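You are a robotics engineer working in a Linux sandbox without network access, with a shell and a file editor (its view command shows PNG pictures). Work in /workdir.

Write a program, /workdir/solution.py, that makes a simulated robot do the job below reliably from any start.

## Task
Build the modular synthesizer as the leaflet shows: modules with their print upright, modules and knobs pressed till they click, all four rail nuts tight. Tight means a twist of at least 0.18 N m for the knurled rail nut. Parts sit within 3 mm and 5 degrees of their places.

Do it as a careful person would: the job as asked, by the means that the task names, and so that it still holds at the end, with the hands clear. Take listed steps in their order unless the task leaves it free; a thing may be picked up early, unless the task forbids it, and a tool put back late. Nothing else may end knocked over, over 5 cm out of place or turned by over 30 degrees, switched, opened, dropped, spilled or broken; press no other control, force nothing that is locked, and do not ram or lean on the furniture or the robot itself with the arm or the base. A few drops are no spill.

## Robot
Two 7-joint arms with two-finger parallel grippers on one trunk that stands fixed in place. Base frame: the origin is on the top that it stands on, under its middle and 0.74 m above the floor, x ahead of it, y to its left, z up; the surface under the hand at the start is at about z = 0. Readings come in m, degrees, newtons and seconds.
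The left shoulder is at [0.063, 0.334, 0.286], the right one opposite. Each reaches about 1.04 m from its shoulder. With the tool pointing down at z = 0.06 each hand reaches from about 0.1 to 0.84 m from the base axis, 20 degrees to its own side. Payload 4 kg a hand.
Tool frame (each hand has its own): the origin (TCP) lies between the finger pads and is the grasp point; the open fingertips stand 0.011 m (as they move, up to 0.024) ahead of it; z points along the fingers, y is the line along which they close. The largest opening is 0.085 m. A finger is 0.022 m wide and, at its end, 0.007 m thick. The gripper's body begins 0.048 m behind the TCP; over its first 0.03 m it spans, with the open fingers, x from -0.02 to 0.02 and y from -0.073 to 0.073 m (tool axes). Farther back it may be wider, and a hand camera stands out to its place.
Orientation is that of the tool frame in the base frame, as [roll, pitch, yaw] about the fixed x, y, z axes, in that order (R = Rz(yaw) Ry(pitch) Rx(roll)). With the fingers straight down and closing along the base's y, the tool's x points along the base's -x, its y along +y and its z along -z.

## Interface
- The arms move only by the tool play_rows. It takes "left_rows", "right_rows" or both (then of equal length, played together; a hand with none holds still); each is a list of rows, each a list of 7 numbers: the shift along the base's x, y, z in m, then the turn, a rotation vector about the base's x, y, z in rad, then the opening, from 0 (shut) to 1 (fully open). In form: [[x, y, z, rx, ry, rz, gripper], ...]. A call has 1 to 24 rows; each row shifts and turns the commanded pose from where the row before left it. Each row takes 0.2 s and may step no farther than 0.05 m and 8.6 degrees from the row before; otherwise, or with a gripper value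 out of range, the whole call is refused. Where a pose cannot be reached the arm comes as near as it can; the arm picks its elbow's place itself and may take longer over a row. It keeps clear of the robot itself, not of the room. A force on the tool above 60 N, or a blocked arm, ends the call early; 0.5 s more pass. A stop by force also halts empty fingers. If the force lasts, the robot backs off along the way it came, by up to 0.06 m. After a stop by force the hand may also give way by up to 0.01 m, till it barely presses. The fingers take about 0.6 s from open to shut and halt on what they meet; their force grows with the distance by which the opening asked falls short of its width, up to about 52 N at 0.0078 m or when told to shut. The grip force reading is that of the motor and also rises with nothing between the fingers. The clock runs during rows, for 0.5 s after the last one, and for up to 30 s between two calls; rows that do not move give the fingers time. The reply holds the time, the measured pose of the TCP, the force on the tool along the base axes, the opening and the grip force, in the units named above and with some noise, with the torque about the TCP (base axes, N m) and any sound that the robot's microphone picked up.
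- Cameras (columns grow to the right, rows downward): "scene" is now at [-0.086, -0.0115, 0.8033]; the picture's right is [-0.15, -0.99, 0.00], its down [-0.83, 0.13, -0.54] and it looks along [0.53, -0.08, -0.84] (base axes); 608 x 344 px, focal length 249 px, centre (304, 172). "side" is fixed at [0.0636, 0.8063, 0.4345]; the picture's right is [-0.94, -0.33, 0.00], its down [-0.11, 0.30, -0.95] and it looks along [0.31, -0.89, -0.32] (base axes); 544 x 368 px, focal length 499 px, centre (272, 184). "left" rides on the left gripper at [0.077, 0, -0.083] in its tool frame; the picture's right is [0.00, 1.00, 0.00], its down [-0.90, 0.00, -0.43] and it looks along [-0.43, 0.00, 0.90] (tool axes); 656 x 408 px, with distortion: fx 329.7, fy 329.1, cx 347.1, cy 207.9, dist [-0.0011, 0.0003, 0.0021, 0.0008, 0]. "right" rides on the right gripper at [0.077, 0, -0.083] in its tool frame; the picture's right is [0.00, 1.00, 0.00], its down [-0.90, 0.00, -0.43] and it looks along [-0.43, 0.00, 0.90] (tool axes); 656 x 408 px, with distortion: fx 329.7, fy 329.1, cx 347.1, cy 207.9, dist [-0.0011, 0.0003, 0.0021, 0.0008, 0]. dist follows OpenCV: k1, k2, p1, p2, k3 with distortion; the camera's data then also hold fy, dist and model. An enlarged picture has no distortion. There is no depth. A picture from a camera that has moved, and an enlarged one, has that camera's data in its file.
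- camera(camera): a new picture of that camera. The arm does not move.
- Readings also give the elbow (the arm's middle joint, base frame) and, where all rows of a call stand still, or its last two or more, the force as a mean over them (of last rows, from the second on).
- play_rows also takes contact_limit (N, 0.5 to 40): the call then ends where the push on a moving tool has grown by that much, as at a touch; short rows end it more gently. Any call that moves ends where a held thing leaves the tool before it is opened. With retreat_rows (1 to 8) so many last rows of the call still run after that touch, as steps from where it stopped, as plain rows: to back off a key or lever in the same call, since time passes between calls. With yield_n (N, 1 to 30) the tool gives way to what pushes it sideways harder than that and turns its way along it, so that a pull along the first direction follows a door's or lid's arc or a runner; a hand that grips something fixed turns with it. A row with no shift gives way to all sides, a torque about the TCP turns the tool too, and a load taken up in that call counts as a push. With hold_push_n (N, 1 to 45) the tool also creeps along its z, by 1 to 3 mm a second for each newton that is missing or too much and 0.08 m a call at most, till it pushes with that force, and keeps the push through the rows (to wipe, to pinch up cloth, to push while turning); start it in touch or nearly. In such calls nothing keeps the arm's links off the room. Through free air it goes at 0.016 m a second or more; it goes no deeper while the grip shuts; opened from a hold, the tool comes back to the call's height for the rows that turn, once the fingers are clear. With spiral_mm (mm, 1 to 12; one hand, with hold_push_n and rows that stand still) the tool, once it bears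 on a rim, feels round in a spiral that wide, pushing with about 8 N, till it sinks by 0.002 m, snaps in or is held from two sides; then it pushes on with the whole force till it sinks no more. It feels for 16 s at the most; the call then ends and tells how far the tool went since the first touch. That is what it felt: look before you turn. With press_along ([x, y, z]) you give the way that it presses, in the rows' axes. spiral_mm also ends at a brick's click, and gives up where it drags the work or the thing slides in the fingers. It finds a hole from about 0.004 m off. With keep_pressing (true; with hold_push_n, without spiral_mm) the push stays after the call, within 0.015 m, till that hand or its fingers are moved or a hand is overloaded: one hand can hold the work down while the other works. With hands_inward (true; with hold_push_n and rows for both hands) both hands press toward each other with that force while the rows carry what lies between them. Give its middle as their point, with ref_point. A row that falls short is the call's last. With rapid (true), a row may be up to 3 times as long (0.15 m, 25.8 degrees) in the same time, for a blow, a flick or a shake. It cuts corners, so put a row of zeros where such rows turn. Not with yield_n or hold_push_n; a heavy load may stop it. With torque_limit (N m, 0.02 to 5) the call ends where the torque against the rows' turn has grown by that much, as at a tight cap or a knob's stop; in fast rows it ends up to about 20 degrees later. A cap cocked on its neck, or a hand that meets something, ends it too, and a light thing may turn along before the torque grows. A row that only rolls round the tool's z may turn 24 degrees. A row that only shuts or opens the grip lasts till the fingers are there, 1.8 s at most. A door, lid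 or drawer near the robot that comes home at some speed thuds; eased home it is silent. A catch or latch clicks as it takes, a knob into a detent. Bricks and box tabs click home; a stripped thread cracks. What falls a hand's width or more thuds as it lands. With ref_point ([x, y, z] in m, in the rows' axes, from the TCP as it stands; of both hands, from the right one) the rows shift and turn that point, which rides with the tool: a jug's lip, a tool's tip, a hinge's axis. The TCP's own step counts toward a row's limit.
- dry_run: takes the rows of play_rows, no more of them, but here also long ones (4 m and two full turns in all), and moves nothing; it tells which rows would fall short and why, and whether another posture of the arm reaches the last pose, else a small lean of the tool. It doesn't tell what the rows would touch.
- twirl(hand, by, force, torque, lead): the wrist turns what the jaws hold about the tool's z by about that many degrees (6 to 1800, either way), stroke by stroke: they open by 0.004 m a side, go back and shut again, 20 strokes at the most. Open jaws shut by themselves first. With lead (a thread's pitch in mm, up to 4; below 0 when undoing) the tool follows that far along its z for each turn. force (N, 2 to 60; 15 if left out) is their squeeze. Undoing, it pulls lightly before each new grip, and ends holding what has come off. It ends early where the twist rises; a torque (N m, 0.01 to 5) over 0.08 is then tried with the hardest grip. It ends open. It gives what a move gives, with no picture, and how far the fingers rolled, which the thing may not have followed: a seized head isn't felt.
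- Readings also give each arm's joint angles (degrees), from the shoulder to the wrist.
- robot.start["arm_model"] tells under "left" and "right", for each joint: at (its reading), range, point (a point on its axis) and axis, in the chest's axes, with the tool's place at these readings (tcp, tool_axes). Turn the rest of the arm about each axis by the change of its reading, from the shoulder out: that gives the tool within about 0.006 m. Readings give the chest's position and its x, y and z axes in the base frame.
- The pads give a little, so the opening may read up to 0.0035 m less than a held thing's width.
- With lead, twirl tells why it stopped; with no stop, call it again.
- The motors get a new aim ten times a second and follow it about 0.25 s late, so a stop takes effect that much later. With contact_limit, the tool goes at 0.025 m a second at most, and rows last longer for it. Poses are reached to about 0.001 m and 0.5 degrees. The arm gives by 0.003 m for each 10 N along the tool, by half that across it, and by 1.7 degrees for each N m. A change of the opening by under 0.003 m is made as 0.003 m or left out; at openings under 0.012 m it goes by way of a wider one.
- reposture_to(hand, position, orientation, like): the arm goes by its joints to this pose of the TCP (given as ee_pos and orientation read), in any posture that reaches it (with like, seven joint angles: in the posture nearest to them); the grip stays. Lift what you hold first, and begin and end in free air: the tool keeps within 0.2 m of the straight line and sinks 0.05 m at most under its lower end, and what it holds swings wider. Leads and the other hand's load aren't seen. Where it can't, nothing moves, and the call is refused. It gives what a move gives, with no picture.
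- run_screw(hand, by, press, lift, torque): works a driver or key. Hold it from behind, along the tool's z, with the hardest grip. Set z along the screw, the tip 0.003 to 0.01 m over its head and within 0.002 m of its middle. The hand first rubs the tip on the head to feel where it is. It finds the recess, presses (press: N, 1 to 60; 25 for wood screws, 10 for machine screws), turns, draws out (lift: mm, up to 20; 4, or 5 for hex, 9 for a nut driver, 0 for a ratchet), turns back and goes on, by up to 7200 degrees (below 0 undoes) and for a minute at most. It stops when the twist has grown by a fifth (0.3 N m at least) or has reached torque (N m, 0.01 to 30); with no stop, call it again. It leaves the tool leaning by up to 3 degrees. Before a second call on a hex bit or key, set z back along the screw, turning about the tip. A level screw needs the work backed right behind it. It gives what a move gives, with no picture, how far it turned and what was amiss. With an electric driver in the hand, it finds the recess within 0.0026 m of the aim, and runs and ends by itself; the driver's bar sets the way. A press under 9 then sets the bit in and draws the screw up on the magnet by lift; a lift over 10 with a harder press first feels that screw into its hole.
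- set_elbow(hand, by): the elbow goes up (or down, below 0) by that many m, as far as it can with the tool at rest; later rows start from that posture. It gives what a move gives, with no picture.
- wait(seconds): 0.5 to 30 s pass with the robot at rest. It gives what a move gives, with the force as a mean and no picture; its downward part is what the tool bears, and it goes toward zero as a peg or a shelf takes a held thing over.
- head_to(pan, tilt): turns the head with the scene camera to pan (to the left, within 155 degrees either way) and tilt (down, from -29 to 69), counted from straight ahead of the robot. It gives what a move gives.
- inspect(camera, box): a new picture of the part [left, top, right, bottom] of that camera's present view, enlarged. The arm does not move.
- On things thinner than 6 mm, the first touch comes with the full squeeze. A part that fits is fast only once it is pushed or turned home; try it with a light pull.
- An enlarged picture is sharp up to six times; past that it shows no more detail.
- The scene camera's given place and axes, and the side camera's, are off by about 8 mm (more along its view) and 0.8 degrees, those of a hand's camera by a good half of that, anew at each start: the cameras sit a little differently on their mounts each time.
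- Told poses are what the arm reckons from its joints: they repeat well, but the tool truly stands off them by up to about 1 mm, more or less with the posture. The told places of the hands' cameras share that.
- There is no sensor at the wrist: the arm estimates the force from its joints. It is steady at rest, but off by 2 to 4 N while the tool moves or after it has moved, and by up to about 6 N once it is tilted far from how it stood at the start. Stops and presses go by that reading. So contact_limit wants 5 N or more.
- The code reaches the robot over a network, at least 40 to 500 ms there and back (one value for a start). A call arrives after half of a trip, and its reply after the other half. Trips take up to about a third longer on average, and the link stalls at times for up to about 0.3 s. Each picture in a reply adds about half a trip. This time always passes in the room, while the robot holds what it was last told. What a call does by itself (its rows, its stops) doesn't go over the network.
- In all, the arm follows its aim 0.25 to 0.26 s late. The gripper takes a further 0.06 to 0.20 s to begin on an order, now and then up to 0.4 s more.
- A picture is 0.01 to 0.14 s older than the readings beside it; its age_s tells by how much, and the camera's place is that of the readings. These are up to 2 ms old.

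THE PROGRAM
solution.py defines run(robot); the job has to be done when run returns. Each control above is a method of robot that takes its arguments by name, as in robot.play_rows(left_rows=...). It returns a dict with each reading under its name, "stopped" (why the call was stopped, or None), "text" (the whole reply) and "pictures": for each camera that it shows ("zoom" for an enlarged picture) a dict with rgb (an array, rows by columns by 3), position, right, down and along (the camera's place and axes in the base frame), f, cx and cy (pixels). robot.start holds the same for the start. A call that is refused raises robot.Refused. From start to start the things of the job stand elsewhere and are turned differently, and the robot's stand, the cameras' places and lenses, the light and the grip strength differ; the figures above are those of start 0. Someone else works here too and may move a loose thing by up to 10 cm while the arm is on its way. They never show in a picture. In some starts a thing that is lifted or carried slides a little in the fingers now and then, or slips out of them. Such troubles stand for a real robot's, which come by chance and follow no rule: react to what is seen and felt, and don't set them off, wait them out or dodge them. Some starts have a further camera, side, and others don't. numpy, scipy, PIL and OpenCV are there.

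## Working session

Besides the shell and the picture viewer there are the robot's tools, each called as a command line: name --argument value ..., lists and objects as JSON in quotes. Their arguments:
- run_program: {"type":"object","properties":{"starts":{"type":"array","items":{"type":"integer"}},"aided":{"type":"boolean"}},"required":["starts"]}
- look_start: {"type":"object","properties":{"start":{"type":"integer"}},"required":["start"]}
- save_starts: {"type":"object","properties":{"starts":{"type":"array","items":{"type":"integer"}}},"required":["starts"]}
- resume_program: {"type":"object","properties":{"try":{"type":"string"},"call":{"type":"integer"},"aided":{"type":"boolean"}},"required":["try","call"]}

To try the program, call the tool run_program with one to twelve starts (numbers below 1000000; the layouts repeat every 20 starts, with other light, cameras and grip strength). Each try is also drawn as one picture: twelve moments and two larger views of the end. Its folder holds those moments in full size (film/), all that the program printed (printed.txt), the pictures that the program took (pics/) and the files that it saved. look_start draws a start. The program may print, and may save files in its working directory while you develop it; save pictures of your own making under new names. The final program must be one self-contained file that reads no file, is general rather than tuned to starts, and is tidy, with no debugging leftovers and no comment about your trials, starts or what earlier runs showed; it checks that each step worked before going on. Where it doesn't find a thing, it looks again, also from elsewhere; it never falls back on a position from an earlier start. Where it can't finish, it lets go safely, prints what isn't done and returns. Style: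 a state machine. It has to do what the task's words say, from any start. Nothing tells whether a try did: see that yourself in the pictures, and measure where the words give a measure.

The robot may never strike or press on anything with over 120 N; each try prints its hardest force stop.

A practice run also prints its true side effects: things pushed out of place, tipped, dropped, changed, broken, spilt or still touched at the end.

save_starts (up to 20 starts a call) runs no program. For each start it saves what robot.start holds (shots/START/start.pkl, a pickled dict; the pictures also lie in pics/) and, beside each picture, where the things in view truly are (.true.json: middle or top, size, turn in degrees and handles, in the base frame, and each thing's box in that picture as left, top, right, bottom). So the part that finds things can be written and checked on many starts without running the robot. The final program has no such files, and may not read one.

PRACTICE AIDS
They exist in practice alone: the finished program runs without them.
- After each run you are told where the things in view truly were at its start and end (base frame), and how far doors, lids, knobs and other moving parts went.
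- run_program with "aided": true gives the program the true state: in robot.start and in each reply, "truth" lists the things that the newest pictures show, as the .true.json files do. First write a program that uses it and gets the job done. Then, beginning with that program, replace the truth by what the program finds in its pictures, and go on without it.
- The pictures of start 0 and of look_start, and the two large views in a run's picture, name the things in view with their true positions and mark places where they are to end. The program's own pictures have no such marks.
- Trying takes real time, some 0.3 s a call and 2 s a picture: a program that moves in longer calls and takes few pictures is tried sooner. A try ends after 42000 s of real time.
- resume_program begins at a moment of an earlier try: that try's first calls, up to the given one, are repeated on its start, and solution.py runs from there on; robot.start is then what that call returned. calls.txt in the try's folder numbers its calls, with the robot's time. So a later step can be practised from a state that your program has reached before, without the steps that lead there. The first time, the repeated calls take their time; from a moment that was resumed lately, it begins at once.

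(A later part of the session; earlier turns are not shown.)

```bash
cd /workdir && cat src/c_parts.py | head -420
```

```text
# ---------------------------------------------------------------- the parts
# Each part's frame lies in the middle of its underside. For the case, the modules and the rails x runs
# along the row of modules; y points to the top of the print, and on a knob it is the pointer's way.

MAT_TOP = 0.011
CASE_RAIL_TOP, DECK, STUD_TOP = 0.0445, 0.0465, 0.070
STUD_X, STUD_Y = 0.141, 0.0606
PANEL_TOP, PANEL_HALF, HANDLE_TOP, SHAFT_LENGTH, KNOB_GAP = 0.028, 0.0642, 0.048, 0.013, 0.0014
GOLD, WOOD = np.array([0.7, 0.4, -0.6]), np.array([0.8, 0.0, -0.8])
GREY, METAL = (0.42, 0.42, 0.43), (0.85, 0.85, 0.85)
SLOT_EDGES = (np.cumsum([0, 12, 8, 11, 10, 9]) - 25) * 0.00508
SLOTS = (SLOT_EDGES[:-1] + SLOT_EDGES[1:]) / 2


class Hold:
    """A way to pinch a part at one of its points: `grip` is the tool's pose in the part's frame.

    The fingers close along `closing` and lean about it; the point lies `depth` behind their tips and
    `across` from their middle. Only a straight hold is used to fit a part.
    """

    def __init__(self, point, closing, width, room, depth, lean=0.0, across=0.0, cost=0.0, straight=True):
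        ahead = turn(closing, lean) @ -Z
        side = np.cross(closing, ahead)
        self.point, self.width, self.opening, self.cost = np.array(point, float), width, width + room, cost
        self.straight = straight and lean == 0
        self.grip = frame(np.array([side, closing, ahead]).T,
                          self.point + ahead * (depth - fingertip(width)) - side * across)


class Part:
    """What all parts have in common.

    Of the heights over its place, a part is looked at from `overlook`, is still free at `entry`, and first
    bears between the two of `bearing` when it goes in rightly.
    """

    symmetry = (0,)
    settles = 0
    lying_height = None
    swing = 0
    play = (0.0001, 0.0002, 0, 0, 0, 0)

    def shape(self, spacing=0.008):
        return np.vstack([block.surface(spacing) for block in self.blocks])

    def is_at(self, pose, goal):
        misses = np.linalg.norm(apply(pose, self.marks)[:, None] - apply(goal, self.marks), axis=-1).min(axis=1)
        return misses.max() < 0.003 and tilt_of(pose) < 5

    def in_doubt(self, fit):
        """Tells whether a fit from one picture needs a second one."""
        return False

    def rested(self, views, fit, blockers, floors):
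        """The fit with the part standing flat on a floor, where it nearly does."""
        rise = min((floor - fit.pose[2, 3] for floor in floors), key=abs)
        if tilt_of(fit.pose) > 3 or abs(rise) > 0.003:
            return fit
        return fit_pose(views, self.edges, shifted(upright(fit.pose), rise * Z), (0.003, 0.003, 0, 0, 0, self.swing),
                        blockers, (0.003, 0.002, 0.001, 0.0006))

    def refine(self, view, pose, blockers=(), reach=0.006):
        """The pose in one more picture, where it is nearly known."""
        pose = search_pose([view], self.edges, pose, reach, self.swing, blockers)
        pivot = frame(None, apply(pose, self.middle))
        return fit_about([view], self.edges, pose, pivot, (0.003, 0.003, 0, 0, 0, self.swing), blockers,
                         (0.002, 0.001, 0.0006))

    def in_hand(self, view, grip, hold):
        """The pose of a held part; it counts as slid or swung between the pads only where that clearly fits better."""
        pose = view.tool @ inverse(grip)
        pivot = frame(view.tool[:3, :3], apply(pose, hold.point))
        kept = fit_about([view], self.edges, pose, pivot, self.play, (), (0.0015, 0.001, 0.0006))
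        starts = [(0, 0, 0)] if kept.share > 0.65 else itertools.product((0, -0.005, 0.005), (0, 0.005), (0, -14, 14))
        fits = []
        for x, z, angle in starts:
            start = pivot @ frame(turn(Y, angle), (x, 0, z))
            fits.append(fit_about([view], self.edges, start @ inverse(pivot) @ pose, start,
                                  (0.003, 0.0003, 0.003, 0, 6, self.play[5])))
        slid = max(fits, key=lambda fit: fit.share)
        slide, sight = apply(slid.pose, hold.point) - pivot[:3, 3], unit(pivot[:3, 3] - view.eye)
        clear = (np.linalg.norm(np.cross(slide, sight)) > 0.0008 or abs(slide @ sight) > 0.008
                 or tilt_of(inverse(pose) @ slid.pose) > 3.5)
        return slid if clear and slid.share > kept.share + 0.08 else kept


class Module(Part):
    """A panel with a handle, jacks and shafts, on a dark body."""

    middle = np.array([0, 0, PANEL_TOP])
    reach, swing, distance = 0.075, 3, 0.27
    overlook, entry, bearing = 0.06, 0.032, (-0.004, 0.019)
    marks = np.array([(0, -0.05, 0), (0, 0.05, 0)])

    def __init__(self, name, slot, colour, shafts):
        self.name, self.slot, self.colour = f"{name} module", slot, colour
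        self.half = (SLOT_EDGES[slot + 1] - SLOT_EDGES[slot]) / 2 - 0.0002
        self.shafts = (0.036, -0.036)[:shafts]
        rows = (0.0115,) if shafts == 2 else (0.0115, -0.028, -0.043)
        self.jacks = [(x, y) for x in (-0.01, 0.01) for y in rows]
        self.blocks = [centred_box(self.half - 0.003, 0.05, 0, PANEL_TOP - 0.002),
                       centred_box(self.half, PANEL_HALF, PANEL_TOP - 0.002, PANEL_TOP),
                       centred_box(0.011, 0.00375, PANEL_TOP, HANDLE_TOP)]
        self.blocks += [Drum(0.003, PANEL_TOP, PANEL_TOP + SHAFT_LENGTH, flat(0, y)) for y in self.shafts]

    def edges(self, eye):
        edges = rectangle(-self.half, self.half, -PANEL_HALF, PANEL_HALF, PANEL_TOP, ANY, 0.004)
        for x, y in self.jacks:
            edges += circle(x, y, PANEL_TOP + 0.0015, 0.0017, DARK, 12) + circle(x, y, PANEL_TOP + 0.001, 0.004, ANY, 10)
        return edges[~self.blocks[2].hides(eye, edges.points)]

    def holds(self, pose, tight=False):
        point = (0, 0, PANEL_TOP + 0.013)
        return [Hold(point, sign * axis, width, 0.014, 0.008 - abs(lean) / 8000, lean, 0, cost, straight=cost == 0)
                for axis, width, cost in ((Y, 0.0075, 0), (X, 0.022, 1.5)) for sign in (1, -1)
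                for lean in (0, -10, 10, -20, 20, -30, 30)]

    def likeness(self, rgb):
        tint = np.float32(self.colour) - np.float32(np.mean(self.colour))
        return rgb @ tint / (rgb.max(axis=2) + 0.15) if np.ptp(tint) > 0.2 else rgb.min(axis=2)

    def has_colour(self, view, pose):
        panel = apply(pose, [(x, y, PANEL_TOP) for x in (-0.015, 0.015) for y in (-0.055, -0.02, 0.022, 0.055)])
        seen = view.sees(panel)
        if seen.mean() < 0.6:
            return False
        colour = np.median(view.colours(panel[seen]), axis=0)
        return self is min(MODULES, key=lambda module: angle_between(module.colour, colour))

    def sightings(self, view, centre, radius, floor=MAT_TOP):
        patches = [(-self.half - 0.012, self.half + 0.012, -0.076, 0.076, 0.0),
                   (-self.half, self.half, -PANEL_HALF, PANEL_HALF, 1.0)]
        found = match_patches(view, self.likeness(view.rgb), patches, floor + PANEL_TOP, centre, radius, 0.004,
                              range(0, 180, 6))
        found = [(score, flat(x, y, floor, yaw)) for score, x, y, yaw in found if score > 0.62]
        return [(score, pose) for score, pose in found if self.has_colour(view, pose)]

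    def measure(self, views, guess, blockers, floors):
        fits = []
        for half_turn in (0, 180):
            pose = search_pose(views[:1], self.edges, guess @ flat(0, 0, 0, half_turn), 0.012, 8, blockers, 0.012)
            fits.append(fit_pose(views, self.edges, pose, (0.01, 0.01, 0.01, 15, 15, 6), blockers,
                                 (0.006, 0.004, 0.002, 0.001, 0.0006)))
        return self.rested(views, max(fits, key=lambda fit: fit.share), blockers, floors)


MODULES = [Module("oscillator", 0, (0.78, 0.2, 0.16), 2), Module("wobbler", 1, (0.88, 0.72, 0.16), 1),
           Module("filter", 2, (0.2, 0.36, 0.72), 2), Module("envelope", 3, (0.17, 0.55, 0.27), 2),
           Module("output", 4, (0.88, 0.86, 0.8), 1)]


class Rail(Part):
    """A bright bar with a hole near each end."""

    name = "clamp rail"
    half_length, half_width, height = 0.151, 0.0076, 0.011
    middle = np.array([0, 0, height])
    reach, swing, distance = 0.155, 1, 0.3
    symmetry, play = (0, 180), (0.0002, 0.0003, 0, 0, 0, 0.1)
    overlook, entry, bearing = 0.039, 0.0275, (-0.004, 0.002)
    marks = np.array([(-STUD_X, 0, 0), (STUD_X, 0, 0)])
    blocks = [centred_box(half_length, half_width, 0, height)]

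    def edges(self, eye):
        edges = Edges()
        for side in (-1, 1):
            x, y = side * self.half_length, side * self.half_width
            flank_shows, end_shows = side * eye[1] > self.half_width, side * eye[0] > self.half_length
            edges += line((-x, y, self.height), (x, y, self.height), side * Y, ANY if flank_shows else BRIGHT, 0.005)
            edges += line((x, -y, self.height), (x, y, self.height), side * X, ANY if end_shows else BRIGHT, 0.002)
            edges += circle(side * STUD_X, 0, self.height, 0.00395, ANY, 24)
        return edges

    def holds(self, pose, tight=False):
        """Best held where one hole lies under the camera."""
        holds = []
        for x, sign, (room, depth, cost) in itertools.product((-0.074, -0.024, 0.024, 0.074), (1, -1),
                                                              ((0.011, 0.0035, 0), (0.007, 0.0015, 3))):
            hold = Hold((x, 0, self.height / 2), sign * Y, 2 * self.half_width, room, depth, cost=cost)
            hold.straight = hold.point @ hold.grip[:3, 0] > 0.07
            hold.cost += 0 if hold.straight else 10 * abs(x)
            holds.append(hold)
        return holds

    def sightings(self, view, centre, radius, floor=MAT_TOP):
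        patches = [(-0.163, 0.163, -0.019, 0.019, 0.0),
                   (-self.half_length, self.half_length, -self.half_width, self.half_width, 1.0)]
        found = match_patches(view, view.rgb.min(axis=2), patches, floor + self.height, centre, radius, 0.004,
                              range(0, 180, 2), 4)
        return [(score, flat(x, y, floor, yaw)) for score, x, y, yaw in found if score > 0.65]

    def measure(self, views, guess, blockers, floors):
        """Tries the rail flat on each floor; only two pictures tell whether one end is raised."""
        middle = apply(guess, self.middle)
        sight = (middle - views[0].eye) / (middle - views[0].eye)[2]
        slopes = (0,) if len(views) == 1 else (0, -3, 3, -7, 7, -12, 12)
        fits = []
        for floor, slope, along in itertools.product(floors, slopes, (0, -0.025, 0.025)):
            rotation = turn(Z, yaw_of(guess)) @ turn(Y, slope)
            top = floor + self.height + self.half_length * abs(rotation[2, 0])
            pose = frame(rotation, middle + sight * (top - middle[2]) - rotation @ (self.middle + along * X))
            pose = search_pose(views, self.edges, pose, 0.014, 3, blockers)
            slack = (0.005, 0.005, 0.005, 0.5, 3, 3) if slope else (0.005, 0.005, 0, 0, 0, 3)
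            fit = fit_pose(views, self.edges, pose, slack, blockers, (0.004, 0.002, 0.001, 0.0006))
            fits.append((fit.share + 0.04 * (slope == 0), fit))
            if fit.share > 0.95:
                break
        return max(fits, key=lambda entry: entry[0])[1]

    def in_doubt(self, fit):
        return fit.share < 0.85


def directions(count):
    """Unit vectors spread evenly over the sphere, straight up among them."""
    z = np.linspace(1, -1, count)
    around = np.arange(count) * np.pi * (3 - np.sqrt(5))
    return np.stack([np.sqrt(1 - z * z) * np.cos(around), np.sqrt(1 - z * z) * np.sin(around), z], axis=1)


def about_axis(axis):
    """A rotation whose z is that axis; its x is level."""
    x = unit(np.cross(axis, Z)) if np.hypot(*axis[:2]) > 1e-6 else X
    return np.array([x, np.cross(axis, x), axis]).T


class RoundPart(Part):
    """A small turned part, made of drums (radius, bottom, top), with circles on its end faces."""

    reach, distance = 0.018, 0.22
    marks = np.zeros((1, 3))
    symmetry = tuple(range(0, 360, 10))

    def __init__(self, drums, faces, tint):
        self.drums, self.faces, self.tint = drums, faces, tint
        self.blocks = [Drum(*drum) for drum in drums]
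        self.height = drums[-1][2]
        self.middle = np.array([0, 0, self.height / 2])

    def edges(self, eye):
        edges = Edges()
        for radius, bottom, top in self.drums:
            if np.hypot(*eye[:2]) > radius:
                for side in (-1, 1):
                    outward = turn(Z, heading(eye) + side * np.degrees(np.arccos(radius / np.hypot(*eye[:2]))))[:, 0]
                    edges += line(radius * outward + bottom * Z, radius * outward + top * Z, outward, self.tint, 0.0015)
            for z, facing in ((bottom, -1), (top, 1)):
                rim = circle(0, 0, z, radius, self.tint, 32)
                near = np.sum((eye - rim.points) * rim.outward, axis=1) > 0
                rim.outward = rim.outward + facing * Z
                edges += rim[~near if (eye[2] - z) * facing > 0 else near]
        sight = edges.points[:, None] + unit(eye - edges.points)[:, None] * np.linspace(-0.024, 0.024, 25)[:, None]
        edges = edges[np.all([block.distance(sight).min(axis=1) > -0.0003 for block in self.blocks], axis=0)]
        for radius, z, facing, tint, count in self.faces:
            if unit(eye - z * Z)[2] * facing > 0.15:
                edges += circle(0, 0, z, radius, tint, count)
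        return edges

    def holds(self, pose, tight=False):
        """Pinches across the part's axis; in a tight spot also shallow ones and those near the fingers' edge."""
        point, stands = self.pinch_height * Z, abs(pose[2, 2]) > np.cos(np.radians(4))
        level = pose[:3, :3].T @ unit(np.cross(pose[:3, 2], Z))
        closings = circle(0, 0, 0, 1, ANY, 36).points if stands else (level, -level)
        offsets = (0,) if stands and not tight else (0, -0.003, 0.003, -0.006, 0.006)
        depths = (self.pinch_depth, 0.005, 0.0035) + (0.0015, -0.0007) * (tight and stands)
        holds = []
        for closing, lean in itertools.product(closings, range(-180, 180, 12 if stands else 6)):
            ahead = pose[:3, :3] @ turn(closing, lean) @ -Z
            if angle_between(ahead, -Z) < (38 if stands else 62):
                holds += [Hold(point, closing, self.width, 0.009, depth, lean, across, 120 * abs(across) + 1.5 * rank,
                               straight=abs(across) < 0.004 and rank < 2)
                          for rank, depth in enumerate(depths) for across in offsets]
        return holds

    def outline(self, view, pose, origin, zoom, size):
        """A small picture of the part's shape, with its middle at the origin."""
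        image = np.zeros((size, size), np.float32)
        for radius, bottom, top, value in self.shades(view, pose):
            points = np.vstack([circle(0, 0, z, radius, ANY, 20).points for z in (bottom, top)])
            pixels = (view.project(apply(pose, points)) - origin) * zoom + (size - 1) / 2
            cv2.fillConvexPoly(image, cv2.convexHull(np.int32(pixels * 16)), value, cv2.LINE_8, 4)
        return cv2.GaussianBlur(image, (0, 0), 0.7)

    def shades(self, view, pose):
        return [(*drum, 1.0) for drum in self.drums]

    def edge_scores(self, view, pose, origin, zoom, maps, size):
        """How well the part's edges lie on those of a picture, for each shift of it."""
        edges = self.edges(apply(inverse(pose), view.eye)).moved(pose)
        pixels = view.project(edges.points)
        along = view.project(edges.points + 1e-4 * edges.along) - pixels
        bins = np.rint(np.arctan2(along[:, 0], -along[:, 1]) / np.pi * len(maps)).astype(int) % len(maps)
        corners = np.clip(np.rint((pixels - origin) * zoom).astype(int) + size // 2, 0, size - 1)
        span = maps.shape[1] - size + 1
        return np.mean([maps[k, y:y + span, x:x + span] for k, (x, y) in zip(bins, corners)], axis=0)

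    def guesses(self, views, middle, height, rises, axes, count):
        """The poses near a place whose shape and edges are most like what the pictures show."""
        cell, size, margin = 0.001, 41, 24
        ticks = np.arange(-16, 17) * cell
        sight = (middle - views[0].eye) / (middle - views[0].eye)[2]
        middle = middle + sight * (height - middle[2])
        square = np.stack(np.meshgrid(ticks, ticks, 0), axis=-1).reshape(-1, 3)
        places = np.vstack([middle + sight * rise + square for rise in rises])
        crops = []
        for view in views:
            origin, zoom = view.project(middle), 1 / (cell * view.scale(middle))
            steps = np.arange(-(size // 2) - margin, size // 2 + margin + 1) / zoom
            pixels = origin + np.stack(np.meshgrid(steps, steps), axis=-1)
            crop = view.sample(pixels, cv2.GaussianBlur(self.likeness(view.rgb), (0, 0), 0.5 / zoom))
            index = np.clip(np.rint((view.project(places) - origin) * zoom).astype(int) + margin, 0, 2 * margin)
            crops.append((view, origin, zoom, crop, sharp_edges(view, pixels, 0.8 / zoom, 12), index))
        ranked = []
        for axis in axes:
            pose = frame(about_axis(axis), middle - axis * self.height / 2)
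            scores = np.mean([(cv2.matchTemplate(crop, self.outline(view, pose, origin, zoom, size), cv2.TM_CCOEFF_NORMED)
                               + 2 * self.edge_scores(view, pose, origin, zoom, maps, size))[index[:, 1], index[:, 0]]
                              for view, origin, zoom, crop, maps, index in crops], axis=0) / 2
            ranked.append((scores.max(), shifted(pose, places[np.argmax(scores)] - middle)))
        best = []
        for score, pose in sorted(ranked, key=lambda entry: -entry[0]):
            if len(best) < count and all(angle_between(pose[:3, 2], other[:3, 2]) > 20 for _, other in best):
                best.append((score, pose))
        return best

    def in_doubt(self, fit):
        return tilt_of(fit.pose) > 3

    def measure(self, views, guess, blockers, floors):
        """Tries the part standing and lying on each floor, and leaning anyhow. Hidden edges count as missing."""
        middle = apply(guess, self.middle)
        rises = sorted(np.arange(-6, 7) * 0.002, key=abs)
        ways = [((middle[2], rises, directions(200), 6), (0.003, 0.003, 0.003, 12, 12, 0), 0.0)]
        for floor in floors:
            ways.append(((floor + self.height / 2, [0], [Z], 1), (0.002, 0.002, 0.001, 1.5, 1.5, 0), 0.15))
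            ways.append(((floor + self.lying_height, [0], circle(0, 0, 0, 1, ANY, 48).points, 8),
                         (0.002, 0.001, 0.002, 2, 8, 0), 0.08))
        fits = []
        for search, slack, favour in ways:
            for score, pose in self.guesses(views, middle, *search):
                fit = fit_pose(views, self.edges, pose, slack, (), (0.003, 0.002, 0.001, 0.0006))
                fits.append((fit.share + score + favour, fit))
        return self.rested(views, max(fits, key=lambda entry: entry[0])[1], (), floors)


def spots(view, feature, z, centre, radius, inner, outer, least):
    """Places at height z where a feature is greater in a small disc than in nearly all of a ring round it."""
    cell = 0.001
    steps = np.arange(-int(radius / cell), int(radius / cell) + 1) * cell
    x, y = np.meshgrid(steps + centre[0], steps + centre[1])
    grid = np.stack([x, y, 0 * x + z], axis=-1)
    blur = max(0.5 * cell * view.scale((*centre, z)), 0.3)
    image = view.sample(view.project(grid), cv2.GaussianBlur(feature, (0, 0), blur))
    u, v = np.meshgrid(*[np.arange(-int(outer[1] / cell), int(outer[1] / cell) + 1) * cell] * 2)
    distance, sector = np.hypot(u, v), np.floor(np.arctan2(v, u) / (np.pi / 4)) % 8
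    masks = [distance <= inner] + [(distance >= outer[0]) & (distance <= outer[1]) & (sector == k) for k in range(8)]
    disc, *ring = [cv2.filter2D(image, -1, np.float32(mask / mask.sum())) for mask in masks]
    scores = ndimage.uniform_filter(disc - np.sort(ring, axis=0)[-2], 3)
    peaks = (scores == ndimage.maximum_filter(scores, 21)) & (scores > least)
    return [(float(score), place) for score, place in zip(scores[peaks], grid[peaks])
            if view.sees(place + circle(0, 0, 0, outer[0], ANY, 8).points).all()]


class Nut(RoundPart):
    """An orange knurled wheel on a collar."""

    name = "rail nut"
    settles, lying_height = 18, 0.0127
    overlook, entry, bearing = 0.033, 0.016, (0.002, 0.0088)
    width, pinch_height, pinch_depth = 0.0256, 0.01, 0.007

    def __init__(self):
        super().__init__([(0.0066, 0, 0.0047), (0.01265, 0.0047, 0.015)],
                         [(0.0032, 0.015, 1, DARK, 20), (0.0032, 0, -1, DARK, 12), (0.0066, 0, -1, ANY, 20)],
                         np.array([0.3, -0.3, -0.9]))

    def edges(self, eye):
        edges = super().edges(eye)
        edges.tint[edges.points[:, 2] > self.height - 1e-6] = ANY
        return edges

    @staticmethod
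    def likeness(rgb):
        red, green, blue = np.moveaxis(rgb, 2, 0)
        measures = ((red - 2 * blue) / (red + 0.03) - 0.15) / 0.4, (0.8 - green / (red + 0.01)) / 0.1, \
            ((green - blue) / (red + 0.03) - 0.08) / 0.1
        return np.prod(np.clip(measures, 0, 1), axis=0)

    def sightings(self, view, centre, radius, floor=MAT_TOP):
        found = spots(view, self.likeness(view.rgb), floor + 0.009, centre, radius, 0.008, (0.02, 0.024), 0.45)
        return [(score, flat(*(place - self.middle))) for score, place in found]


class Knob(RoundPart):
    """A black ribbed knob with a cream cap, on which a pale line is the pointer."""

    name = "knob"
    settles, lying_height = 27, 0.0095
    overlook, entry, bearing = 0.032, 0.015, (-0.003, 0.005)
    width, pinch_height, pinch_depth = 0.0194, 0.0115, 0.007
    cap = 0.0069

    def __init__(self):
        super().__init__([(0.0103, 0, 0.003), (0.0095, 0.003, 0.0147), (0.0089, 0.0147, 0.0163)],
                         [(self.cap, 0.017, 1, BRIGHT, 36), (0.0031, 0, -1, DARK, 16)], DARK)
        self.height, self.middle = 0.017, np.array([0, 0, 0.0085])

    @staticmethod
    def likeness(rgb):
        return -np.log(np.maximum(rgb[..., 0] - 0.5 * rgb[..., 2], 0) + 0.06)

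    def shades(self, view, pose):
        shades = super().shades(view, pose)
        if (view.eye - apply(pose, self.height * Z)) @ pose[:3, 2] > 0:
            shades.append((self.cap, self.height, self.height, 0.4 - 0.9 * max(pose[2, 2], 0)))
        return shades
```

```bash
cd /workdir && sed -n 420,548p src/c_parts.py; cat src/d_hand.py
```

```text
    def sightings(self, view, centre, radius, floor=MAT_TOP):
        light = np.log(view.rgb.max(axis=2) + 0.04)
        size = int(0.05 * view.scale((*centre, floor))) | 1
        around = cv2.medianBlur(np.uint8(view.rgb.max(axis=2) * 255), min(size, 151)).astype(np.float32) / 255
        dark = np.clip((np.log(around + 0.04) - light - 0.3) / 0.5, 0, 1)
        caps = spots(view, light, floor + 0.014, centre, radius, 0.0045, (0.0076, 0.0096), 0.5)
        blots = spots(view, dark, floor + 0.006, centre, radius, 0.011, (0.017, 0.021), 0.2)
        found = [(0.85 * score, flat(*(place - self.middle))) for score, place in blots if score > 0.45]
        for score, place in caps:
            blot = max([0] + [s for s, p in blots if np.hypot(*(p - place)[:2]) < 0.014])
            found.append((0.45 + 0.2 * score + 0.5 * blot, flat(*(place - self.height * Z))))
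        return found

    def turned_to_pointer(self, view, pose):
        """The pose with y along the pointer, or None where the picture does not show it."""
        angles = np.radians(np.arange(0, 360, 2))
        ring = np.stack([-np.sin(angles), np.cos(angles), 0 * angles], axis=1)
        points = apply(pose, np.linspace(0.0025, 0.0058, 10)[:, None, None] * ring + self.height * Z)
        if unit(view.eye - pose[:3, 3]) @ pose[:3, 2] < 0.5:
            return None
        blue = view.colours(points)[..., 2]
        blue = ndimage.gaussian_filter1d(blue - ndimage.median_filter(blue, (1, 35), mode="wrap"), 2.5, axis=1, mode="wrap")
        profile = np.percentile(blue, 35, axis=0)
        best = int(np.argmax(profile))
        rest = np.roll(profile, -best)[15:-15]
        if profile[best] < max(0.006, 2.5 * rest.max()):
            return None
        near = np.arange(-6, 7)
        weights = np.maximum(profile[(best + near) % len(profile)] - profile[best] / 3, 0)
        return pose @ flat(0, 0, 0, 2 * (best + near @ weights / weights.sum()))


RAIL, NUT, KNOB = Rail(), Nut(), Knob()


class Place:
    """Where a part belongs, in the case's frame, and how far it has got there."""

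    def __init__(self, part, pose, label):
        self.part, self.pose, self.label = part, pose, label
        self.filled = self.fast = False
        self.turns = 0.0


class Case:
    """The case with the parts that are fitted so far. Its places are listed in the leaflet's order."""

    half_length, half_width = 0.166, 0.072

    def __init__(self):
        self.pose = np.eye(4)
        seat = DECK - PANEL_TOP
        self.places = [Place(module, flat(SLOTS[module.slot], 0, seat), module.name) for module in MODULES]
        sides = ((-1, "lower"), (1, "upper"))
        self.places += [Place(RAIL, flat(0, side * STUD_Y, DECK), f"{name} rail") for side, name in sides]
        self.places += [Place(NUT, flat(end * STUD_X, side * STUD_Y, DECK + RAIL.height), f"{name} {hand} rail nut")
                        for side, name in sides for end, hand in ((-1, "left"), (1, "right"))]
        self.places += [Place(KNOB, flat(SLOTS[module.slot], y, DECK + KNOB_GAP),
                              f"{'upper' if y > 0 else 'lower'} knob of the {module.name}")
                        for module in MODULES for y in module.shafts]
        self.own_blocks = [centred_box(0.0012, 0.052, 0, 0.0424, x) for x in SLOT_EDGES[1:-1]]
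        self.own_edges = Edges()
        for side in (-1, 1):
            self.own_blocks += [centred_box(0.127, 0.0083, 0, CASE_RAIL_TOP, y=side * STUD_Y),
                                centred_box(0.0127, 0.069, 0, DECK, x=side * 0.1398),
                                centred_box(0.0066, self.half_width, 0, 0.0457, x=side * 0.1594)]
            self.own_blocks += [Drum(0.003, DECK, STUD_TOP, flat(side * STUD_X, y)) for y in (-STUD_Y, STUD_Y)]
            inner, outer = sorted((side * 0.0522, side * 0.0691))
            self.own_edges += rectangle(-0.1271, 0.1271, inner, outer, CASE_RAIL_TOP, BRIGHT, 0.005)
            self.own_edges += line((side * 0.1525, -0.055, 0.0457), (side * 0.1525, 0.055, 0.0457), -side * X, WOOD, 0.005)
            for x in SLOT_EDGES[1:-1] + side * 0.0018:
                self.own_edges += line((x, -0.05, 0.0424), (x, 0.05, 0.0424), side * X, BRIGHT, 0.008)
            for x in SLOTS + side * 0.0032:
                self.own_edges += line((x, -0.028, 0.0182), (x, 0.028, 0.0182), side * X, GOLD, 0.008)

    def open_places(self, part=None):
        return [place for place in self.places if not place.filled and part in (None, place.part)]

    def fitted_blocks(self):
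        return [block.moved(place.pose) for place in self.places if place.filled for block in place.part.blocks]

    def blocks(self):
        """All of its blocks, in the base frame."""
        body = centred_box(self.half_length, self.half_width, 0, 0.0424)
        return [block.moved(self.pose) for block in [body] + self.own_blocks + self.fitted_blocks()]

    def edges(self, eye):
        edges = self.own_edges
        for place in self.places[:len(MODULES)]:
            if place.filled:
                edges += place.part.edges(apply(inverse(place.pose), eye)).moved(place.pose)
        for block in self.fitted_blocks():
            edges = edges[~block.hides(eye, edges.points)]
        return edges

    def outline(self):
        return apply(self.pose, centred_box(self.half_length, self.half_width, 0.04, 0.05).surface(0.02))

    def shows_fitted(self, view, place, goal):
        """Tells whether a picture shows the part of a place at that pose."""
        others = [block.moved(self.pose @ other.pose) for other in self.places[self.places.index(place) + 1:]
                  if other.filled for block in other.part.blocks]
        fit = fit_pose([view], place.part.edges, goal, (0.001, 0.001, 0, 0, 0, 0.2), others, (0.002, 0.001, 0.0006))
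        return fit.share > 0.4 and place.part.is_at(fit.pose, goal)

    def patches(self):
        """The case from above, as coloured rectangles (x0, x1, y0, y1, colour)."""
        patches = [(-0.174, 0.174, -0.08, 0.08, GREY), (-0.166, 0.166, -0.072, 0.072, (0.7, 0.42, 0.22)),
                   (-0.153, 0.153, -0.072, 0.072, (0.22, 0.21, 0.22)), (-0.127, 0.127, -0.069, 0.069, METAL),
                   (-0.127, 0.127, -0.052, 0.052, (0.08, 0.15, 0.1))]
        patches += [(x - 0.002, x + 0.002, -0.052, 0.052, (0.5, 0.5, 0.5)) for x in SLOT_EDGES[1:-1]]
        for place in self.places:
            x, y = place.pose[:2, 3]
            if place.filled and place.part in MODULES:
                patches.append((x - place.part.half, x + place.part.half, -PANEL_HALF, PANEL_HALF, place.part.colour))
            elif place.filled and place.part is RAIL:
                patches.append((-RAIL.half_length, RAIL.half_length, y - RAIL.half_width, y + RAIL.half_width, METAL))
        return patches

    def spot(self, view, centre, radius, cell=0.004):
        """Its rough pose in a picture, both ways round."""
        found = match_patches(view, view.rgb, self.patches(), MAT_TOP + CASE_RAIL_TOP, centre, radius, cell,
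                              range(0, 360, 4), 1)
        return [flat(x, y, MAT_TOP, yaw + half_turn) for _, x, y, yaw in found for half_turn in (0, 180)]

    def refine(self, view, pose, blockers=(), reach=0.005, swing=0.7):
        pose = search_pose([view], self.edges, pose, reach, swing, blockers)
        return fit_pose([view], self.edges, pose, (0.003, 0.003, 0.001, 0.15, 0.15, 1), blockers)

# ---------------------------------------------------------------- the robot

FULL_OPENING = 0.085
STRAIGHT_DOWN = np.diag([-1.0, 1.0, -1.0])
NOMINAL_MOUNT = frame(np.array([[0, -0.90283, -0.43], [1, 0, 0], [0, -0.43, 0.90283]]), (0.0769, 0, -0.083))
UPPER_ARM, FOREARM, WRIST_TO_TCP = 0.421, 0.314, 0.31


class Trouble(Exception):
    """A step did not work out."""


def pointing(yaw, lean=0.0):
    """The tool pointing down, turned by yaw; a lean above zero raises the camera's side."""
    return turn(Z, yaw) @ STRAIGHT_DOWN @ turn(Y, lean)


def tool_yaw(pose):
    x, y, z, w = Rotation.from_matrix(pose[:3, :3] @ STRAIGHT_DOWN).as_quat()
    return float(np.degrees(2 * np.arctan2(z, w)))


def camera_pose(picture):
    axes = np.array([picture["right"], picture["down"], picture["along"]], float).T
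    return frame(Rotation.from_matrix(axes).as_matrix(), picture["position"])


def fingertip(width):
    """How far the fingertips stand ahead of the TCP at that opening."""
    return np.sqrt(0.0571 ** 2 - (width / 2 - 0.0049) ** 2) - 0.0327


def finger_blocks(width, margin=0.0):
    """Pads, finger bodies and their links, in the tool's frame."""
    tip, half = fingertip(width), width / 2
    blocks = []
    for side in (-1, 1):
        for x, inner, outer, back, front in ((0.011, 0, 0.007, 0.04, 0), (0.009, 0.002, 0.0135, 0.043, 0.006),
                                             (0.018, 0.002, 0.031, 0.09, 0.043)):
            blocks.append(Box((-x - margin, side * (half + inner - margin), tip - back),
                              (x + margin, side * (half + outer + margin), tip - front + margin)))
    return blocks


@functools.lru_cache(maxsize=None)
def tool_shape(opening, width):
    """Points on the fingers, the gripper's body, the camera and the wrist, while it opens or shuts."""
    reach = fingertip(width) - fingertip(opening)
    pads, backs, links = (finger_blocks(opening)[k::3] for k in range(3))
    points = [block.surface(spacing) + reach * Z for blocks, spacing in ((pads, 0.0045), (backs, 0.008), (links, 0.012))
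              for block in blocks]
    flare = 0.0445 + 0.3 * opening
    points += [Box((-0.015, -flare, -0.05), (0.015, flare, -0.036)).surface(0.012),
               Box((-0.022, -0.07, -0.08), (0.022, 0.07, -0.05)).surface(0.012),
               Box((-0.04, -0.06, -0.15), (0.04, 0.06, -0.078)).surface(0.02),
               Box((-0.066, -0.019, -0.036), (0.066, 0.019, 0.005), NOMINAL_MOUNT).surface(0.014)]
    points += [Drum(0.05, z - 0.06, z).surface(0) for z in (-0.15, -0.23, -0.3)]
    return np.vstack(points)


def sweep(start, end, spin, fractions):
    """Poses on the way between two, turning by spin about the upright."""
    rest = Rotation.from_matrix(turn(Z, -spin) @ end[:3, :3] @ start[:3, :3].T).as_rotvec()
    return [frame(turn(Z, spin * t) @ Rotation.from_rotvec(rest * t).as_matrix() @ start[:3, :3],
                  start[:3, 3] + t * (end[:3, 3] - start[:3, 3])) for t in fractions]


class Rig:
    """The robot with its latest readings."""

    def __init__(self, robot):
        self.robot = robot
        self.readings = dict(robot.start)
        self.left, self.right = Hand(self, "left", 1), Hand(self, "right", -1)
        self.hands = (self.left, self.right)
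        self.working = None

    def call(self, control, **arguments):
        try:
            reply = getattr(self.robot, control)(**arguments)
        except self.robot.Refused as refusal:
            raise Trouble(f"{control} was refused: {refusal}") from refusal
        if "left_ee_pos" in reply:
            self.readings = reply
        return reply

    def other(self, hand):
        return self.right if hand is self.left else self.left

    def scene(self):
        picture = self.call("camera", camera="scene")["pictures"]["scene"]
        return View(picture, camera_pose(picture))


class Hand:
    """One arm with its gripper and camera."""

    def __init__(self, rig, name, side):
        self.rig, self.name, self.side = rig, name, side
        start = rig.robot.start
        chest = frame(np.array(start["chest axes"], float).T, start["chest position"])
        first, second = np.array(start["arm_model"][name]["point"][:2], float)
        self.shoulder = apply(chest, (first[0], first[1], second[2]))
        self.lens = start["pictures"][name]
        self.bias = np.asarray(self.lens["position"]) - (self.pose @ NOMINAL_MOUNT)[:3, 3]
        self.mount = NOMINAL_MOUNT
        self.opening = FULL_OPENING
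        self.rest = frame(pointing(180 + 40 * side), (0.3, 0.52 * side, 0.28))

    def reading(self, name):
        return np.array(self.rig.readings[f"{self.name}_{name}"], float)

    @property
    def pose(self):
        rotation = Rotation.from_euler("xyz", self.reading("orientation"), degrees=True).as_matrix()
        return frame(rotation, self.reading("ee_pos"))

    @property
    def width(self):
        return float(self.reading("gripper_width"))

    # what the arm can reach

    def wrist(self, pose):
        """The way from the shoulder to the wrist."""
        return pose[:3, 3] - WRIST_TO_TCP * pose[:3, 2] - self.shoulder

    def wrist_turn(self, pose):
        """About how far the last joint stands from the middle of its range."""
        return wrap(tool_yaw(pose) - heading(self.wrist(pose)) - 180)

    def plain_posture(self, pose):
        """About the seven joint angles at that pose, with the elbow right over the line from shoulder to wrist."""
        way = self.wrist(pose)
        span = np.linalg.norm(way)
        ahead = np.clip((span ** 2 + UPPER_ARM ** 2 - FOREARM ** 2) / (2 * span), -UPPER_ARM, UPPER_ARM)
        elbow = unit(way) * ahead + unit(Z - unit(way) * unit(way)[2]) * np.sqrt(UPPER_ARM ** 2 - ahead ** 2)
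        return [-self.side * heading(way), 90 - angle_between(elbow, way * [1, 1, 0]), 0.0, angle_between(elbow, way - elbow),
                0.0, angle_between(way - elbow, pose[:3, 2]), float(-self.side * self.wrist_turn(pose))]

    def ease(self, pose):
        """How far the pose lies within the arm's limits: 1 is comfortable, below 0 is out of reach."""
        way = self.wrist(pose)
        span = np.linalg.norm(way)
        if not 0.25 < span < 0.722:
            return -1.0
        *_, bend, roll = self.plain_posture(pose)
        return min(1.0, (span - 0.25) / 0.04, (0.722 - span) / 0.04, (114 - bend) / 12, (bend - 12) / 12,
                   (np.hypot(*way[:2]) - 0.1) / 0.06, (168 - abs(roll)) / 20)

    def legs(self, poses):
        """(start, end, spin) for each stretch of a way, turning so that the last joint stays in its range."""
        start = self.pose
        joint = -self.side * self.reading("joint angles")[6]
        wrist = joint + wrap(self.wrist_turn(start) - joint)
        legs = []
        for end in poses:
            spin = wrap(tool_yaw(end) - tool_yaw(start))
            target = self.wrist_turn(end)
            if abs(spin) < 20 and np.linalg.norm(end[:2, 3] - start[:2, 3]) < 0.03:
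                wrist += wrap(target - wrist)
            else:
                swing = wrap(tool_yaw(end) - target - tool_yaw(start) + wrist)
                spin, wrist = swing + target - wrist, target
            legs.append((start, end, spin))
            start = end
        return legs

    def rows(self, poses):
        rows, last = [], self.pose
        for pose in poses:
            rotation = Rotation.from_matrix(pose[:3, :3] @ last[:3, :3].T).as_rotvec()
            rows.append([float(v) for v in (*(pose[:3, 3] - last[:3, 3]), *rotation, self.opening / FULL_OPENING)])
            last = pose
        return rows

    def can_follow(self, poses):
        points = []
        for start, end, spin in self.legs(poses):
            count = int(abs(spin) // 100) + 1
            points += sweep(start, end, spin, np.arange(1, count + 1) / count)
        try:
            reply = self.rig.call("dry_run", **{f"{self.name}_rows": self.rows(points[:24])})
        except Trouble:
            return False
        return "would fall short" not in reply["text"]

    # moves

    def play(self, rows, **options):
        """Plays any number of rows; gives the last reply, with the texts of all."""
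        text = ""
        for first in range(0, len(rows), 24):
            reply = self.rig.call("play_rows", **{f"{self.name}_rows": rows[first:first + 24]}, **options)
            text += reply["text"] + "\n"
            if reply["stopped"]:
                break
        return dict(reply, text=text)

    def still(self, count):
        return [[0.0] * 6 + [self.opening / FULL_OPENING] for _ in range(count)]

    def steps(self, poses, step):
        points = []
        for start, end, spin in self.legs(poses):
            tilt = np.degrees(Rotation.from_matrix(turn(Z, -spin) @ end[:3, :3] @ start[:3, :3].T).magnitude())
            count = int(max(np.linalg.norm(end[:3, 3] - start[:3, 3]) / step, (abs(spin) + tilt) / 8.2)) + 1
            points += sweep(start, end, spin, np.arange(1, count + 1) / count)
        return points

    def follow(self, poses, step=0.04, rest=2, **options):
        return self.play(self.rows(self.steps(poses, step)) + self.still(rest), **options)

    def move(self, poses, step=0.04, rest=2):
        """Goes through free air, and checks that the hand arrived."""
        reply = self.follow(poses, step, rest)
        if reply["stopped"]:
            raise Trouble(f"the {self.name} hand was stopped: {reply['stopped']}")
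        miss = inverse(poses[-1]) @ self.pose
        if np.linalg.norm(miss[:3, 3]) > 0.006 or Rotation.from_matrix(miss[:3, :3]).magnitude() > np.radians(3):
            raise Trouble(f"the {self.name} hand fell short")

    def settle(self, pose, tolerance=0.0004, angle=0.25):
        """Corrects in small steps what the joints' friction leaves over."""
        for _ in range(4):
            miss = inverse(pose) @ self.pose
            if np.linalg.norm(miss[:3, 3]) < tolerance and np.degrees(Rotation.from_matrix(miss[:3, :3]).magnitude()) < angle:
                return
            self.move(sweep(self.pose, pose, 0, [0.6]), 0.01, 3)

    def shift(self, way, step=0.03, rest=1, **options):
        """Moves straight on from the last aim, without any correction."""
        count = int(np.linalg.norm(way) / step) + 1
        row = [float(v) for v in np.asarray(way) / count] + self.still(1)[0][3:]
        return self.play([row] * count + self.still(rest), **options)

    def push(self, force, way, rows=5, **options):
        return self.play(self.still(rows), hold_push_n=force, press_along=[float(v) for v in way], **options)

    def twirl(self, turns, torque, pitch):
        """Turns what lies between the fingers; gives the reply and the turns that the fingers made."""
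        reply = self.rig.call("twirl", hand=self.name, by=float(360 * turns), torque=torque, lead=1000 * pitch)
        self.opening = self.width
        rolled = re.search(r"fingers rolled: *(-?[\d.]+)", reply["text"])
        return reply, float(rolled.group(1)) / 360 if rolled else 0.0

    def holds(self, width):
        """Tells whether the shut fingers have stopped on something of that width."""
        return self.opening == 0 and -0.0036 < self.width - width < 0.0025

    def reposture(self, pose):
        angles = Rotation.from_matrix(pose[:3, :3]).as_euler("xyz", degrees=True)
        self.rig.call("reposture_to", hand=self.name, position=pose[:3, 3].tolist(), orientation=angles.tolist(),
                      like=self.plain_posture(pose))

    def raise_elbow(self):
        """Swings the elbow back up where that leads to the plain posture; tells whether the arm is near it then."""
        _, lift, twist, *_ = self.reading("joint angles")
        plain = self.plain_posture(self.pose)[1]
        if abs(twist) > 18 and abs(plain) > 6 and lift * plain > 0:
            self.rig.call("set_elbow", hand=self.name, by=0.2)
        return abs(self.reading("joint angles")[2]) < 40

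    def set_opening(self, width):
        self.opening = float(np.clip(width, 0, FULL_OPENING))
        return self.play(self.still(3))

    # the camera

    def camera_at(self, point, distance, rotation, pixel=(0.5, 0.45)):
        """The tool's pose that shows a point at that share of the picture's width and height."""
        lens = View(self.lens, frame(rotation) @ self.mount)
        ray = lens.ray(np.array(pixel) * [lens.width, lens.height])
        return frame(rotation, np.asarray(point) - distance * ray - lens.eye)

    def look(self, points=None, margin=0.0):
        """A picture, enlarged so that it just shows these points with a margin around them."""
        lens = View(self.lens, self.pose @ self.mount)
        size = np.array([lens.width, lens.height], float)
        middle, share = size / 2, 0.985
        if points is not None:
            points = np.reshape(points, (-1, 3))
            pixels = np.clip(lens.project(points), 0, size)
            pad = margin * lens.scale(points.mean(axis=0))
            low, high = pixels.min(axis=0) - pad, pixels.max(axis=0) + pad
            middle, share = (low + high) / 2, float(np.clip(((high - low) / size).max(), 1 / 6, share))
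        half = size * share / 2
        middle = np.clip(middle, half, size - half)
        box = [float(v) for v in (*(middle - half), *(middle + half))]
        picture = self.rig.call("inspect", camera=self.name, box=box)["pictures"]["zoom"]
        tool = shifted(camera_pose(picture), -self.bias) @ inverse(NOMINAL_MOUNT)
        view = View(picture, tool @ self.mount, [b.moved(tool) for b in finger_blocks(self.width, 0.0015)])
        view.tool = tool
        return view
```

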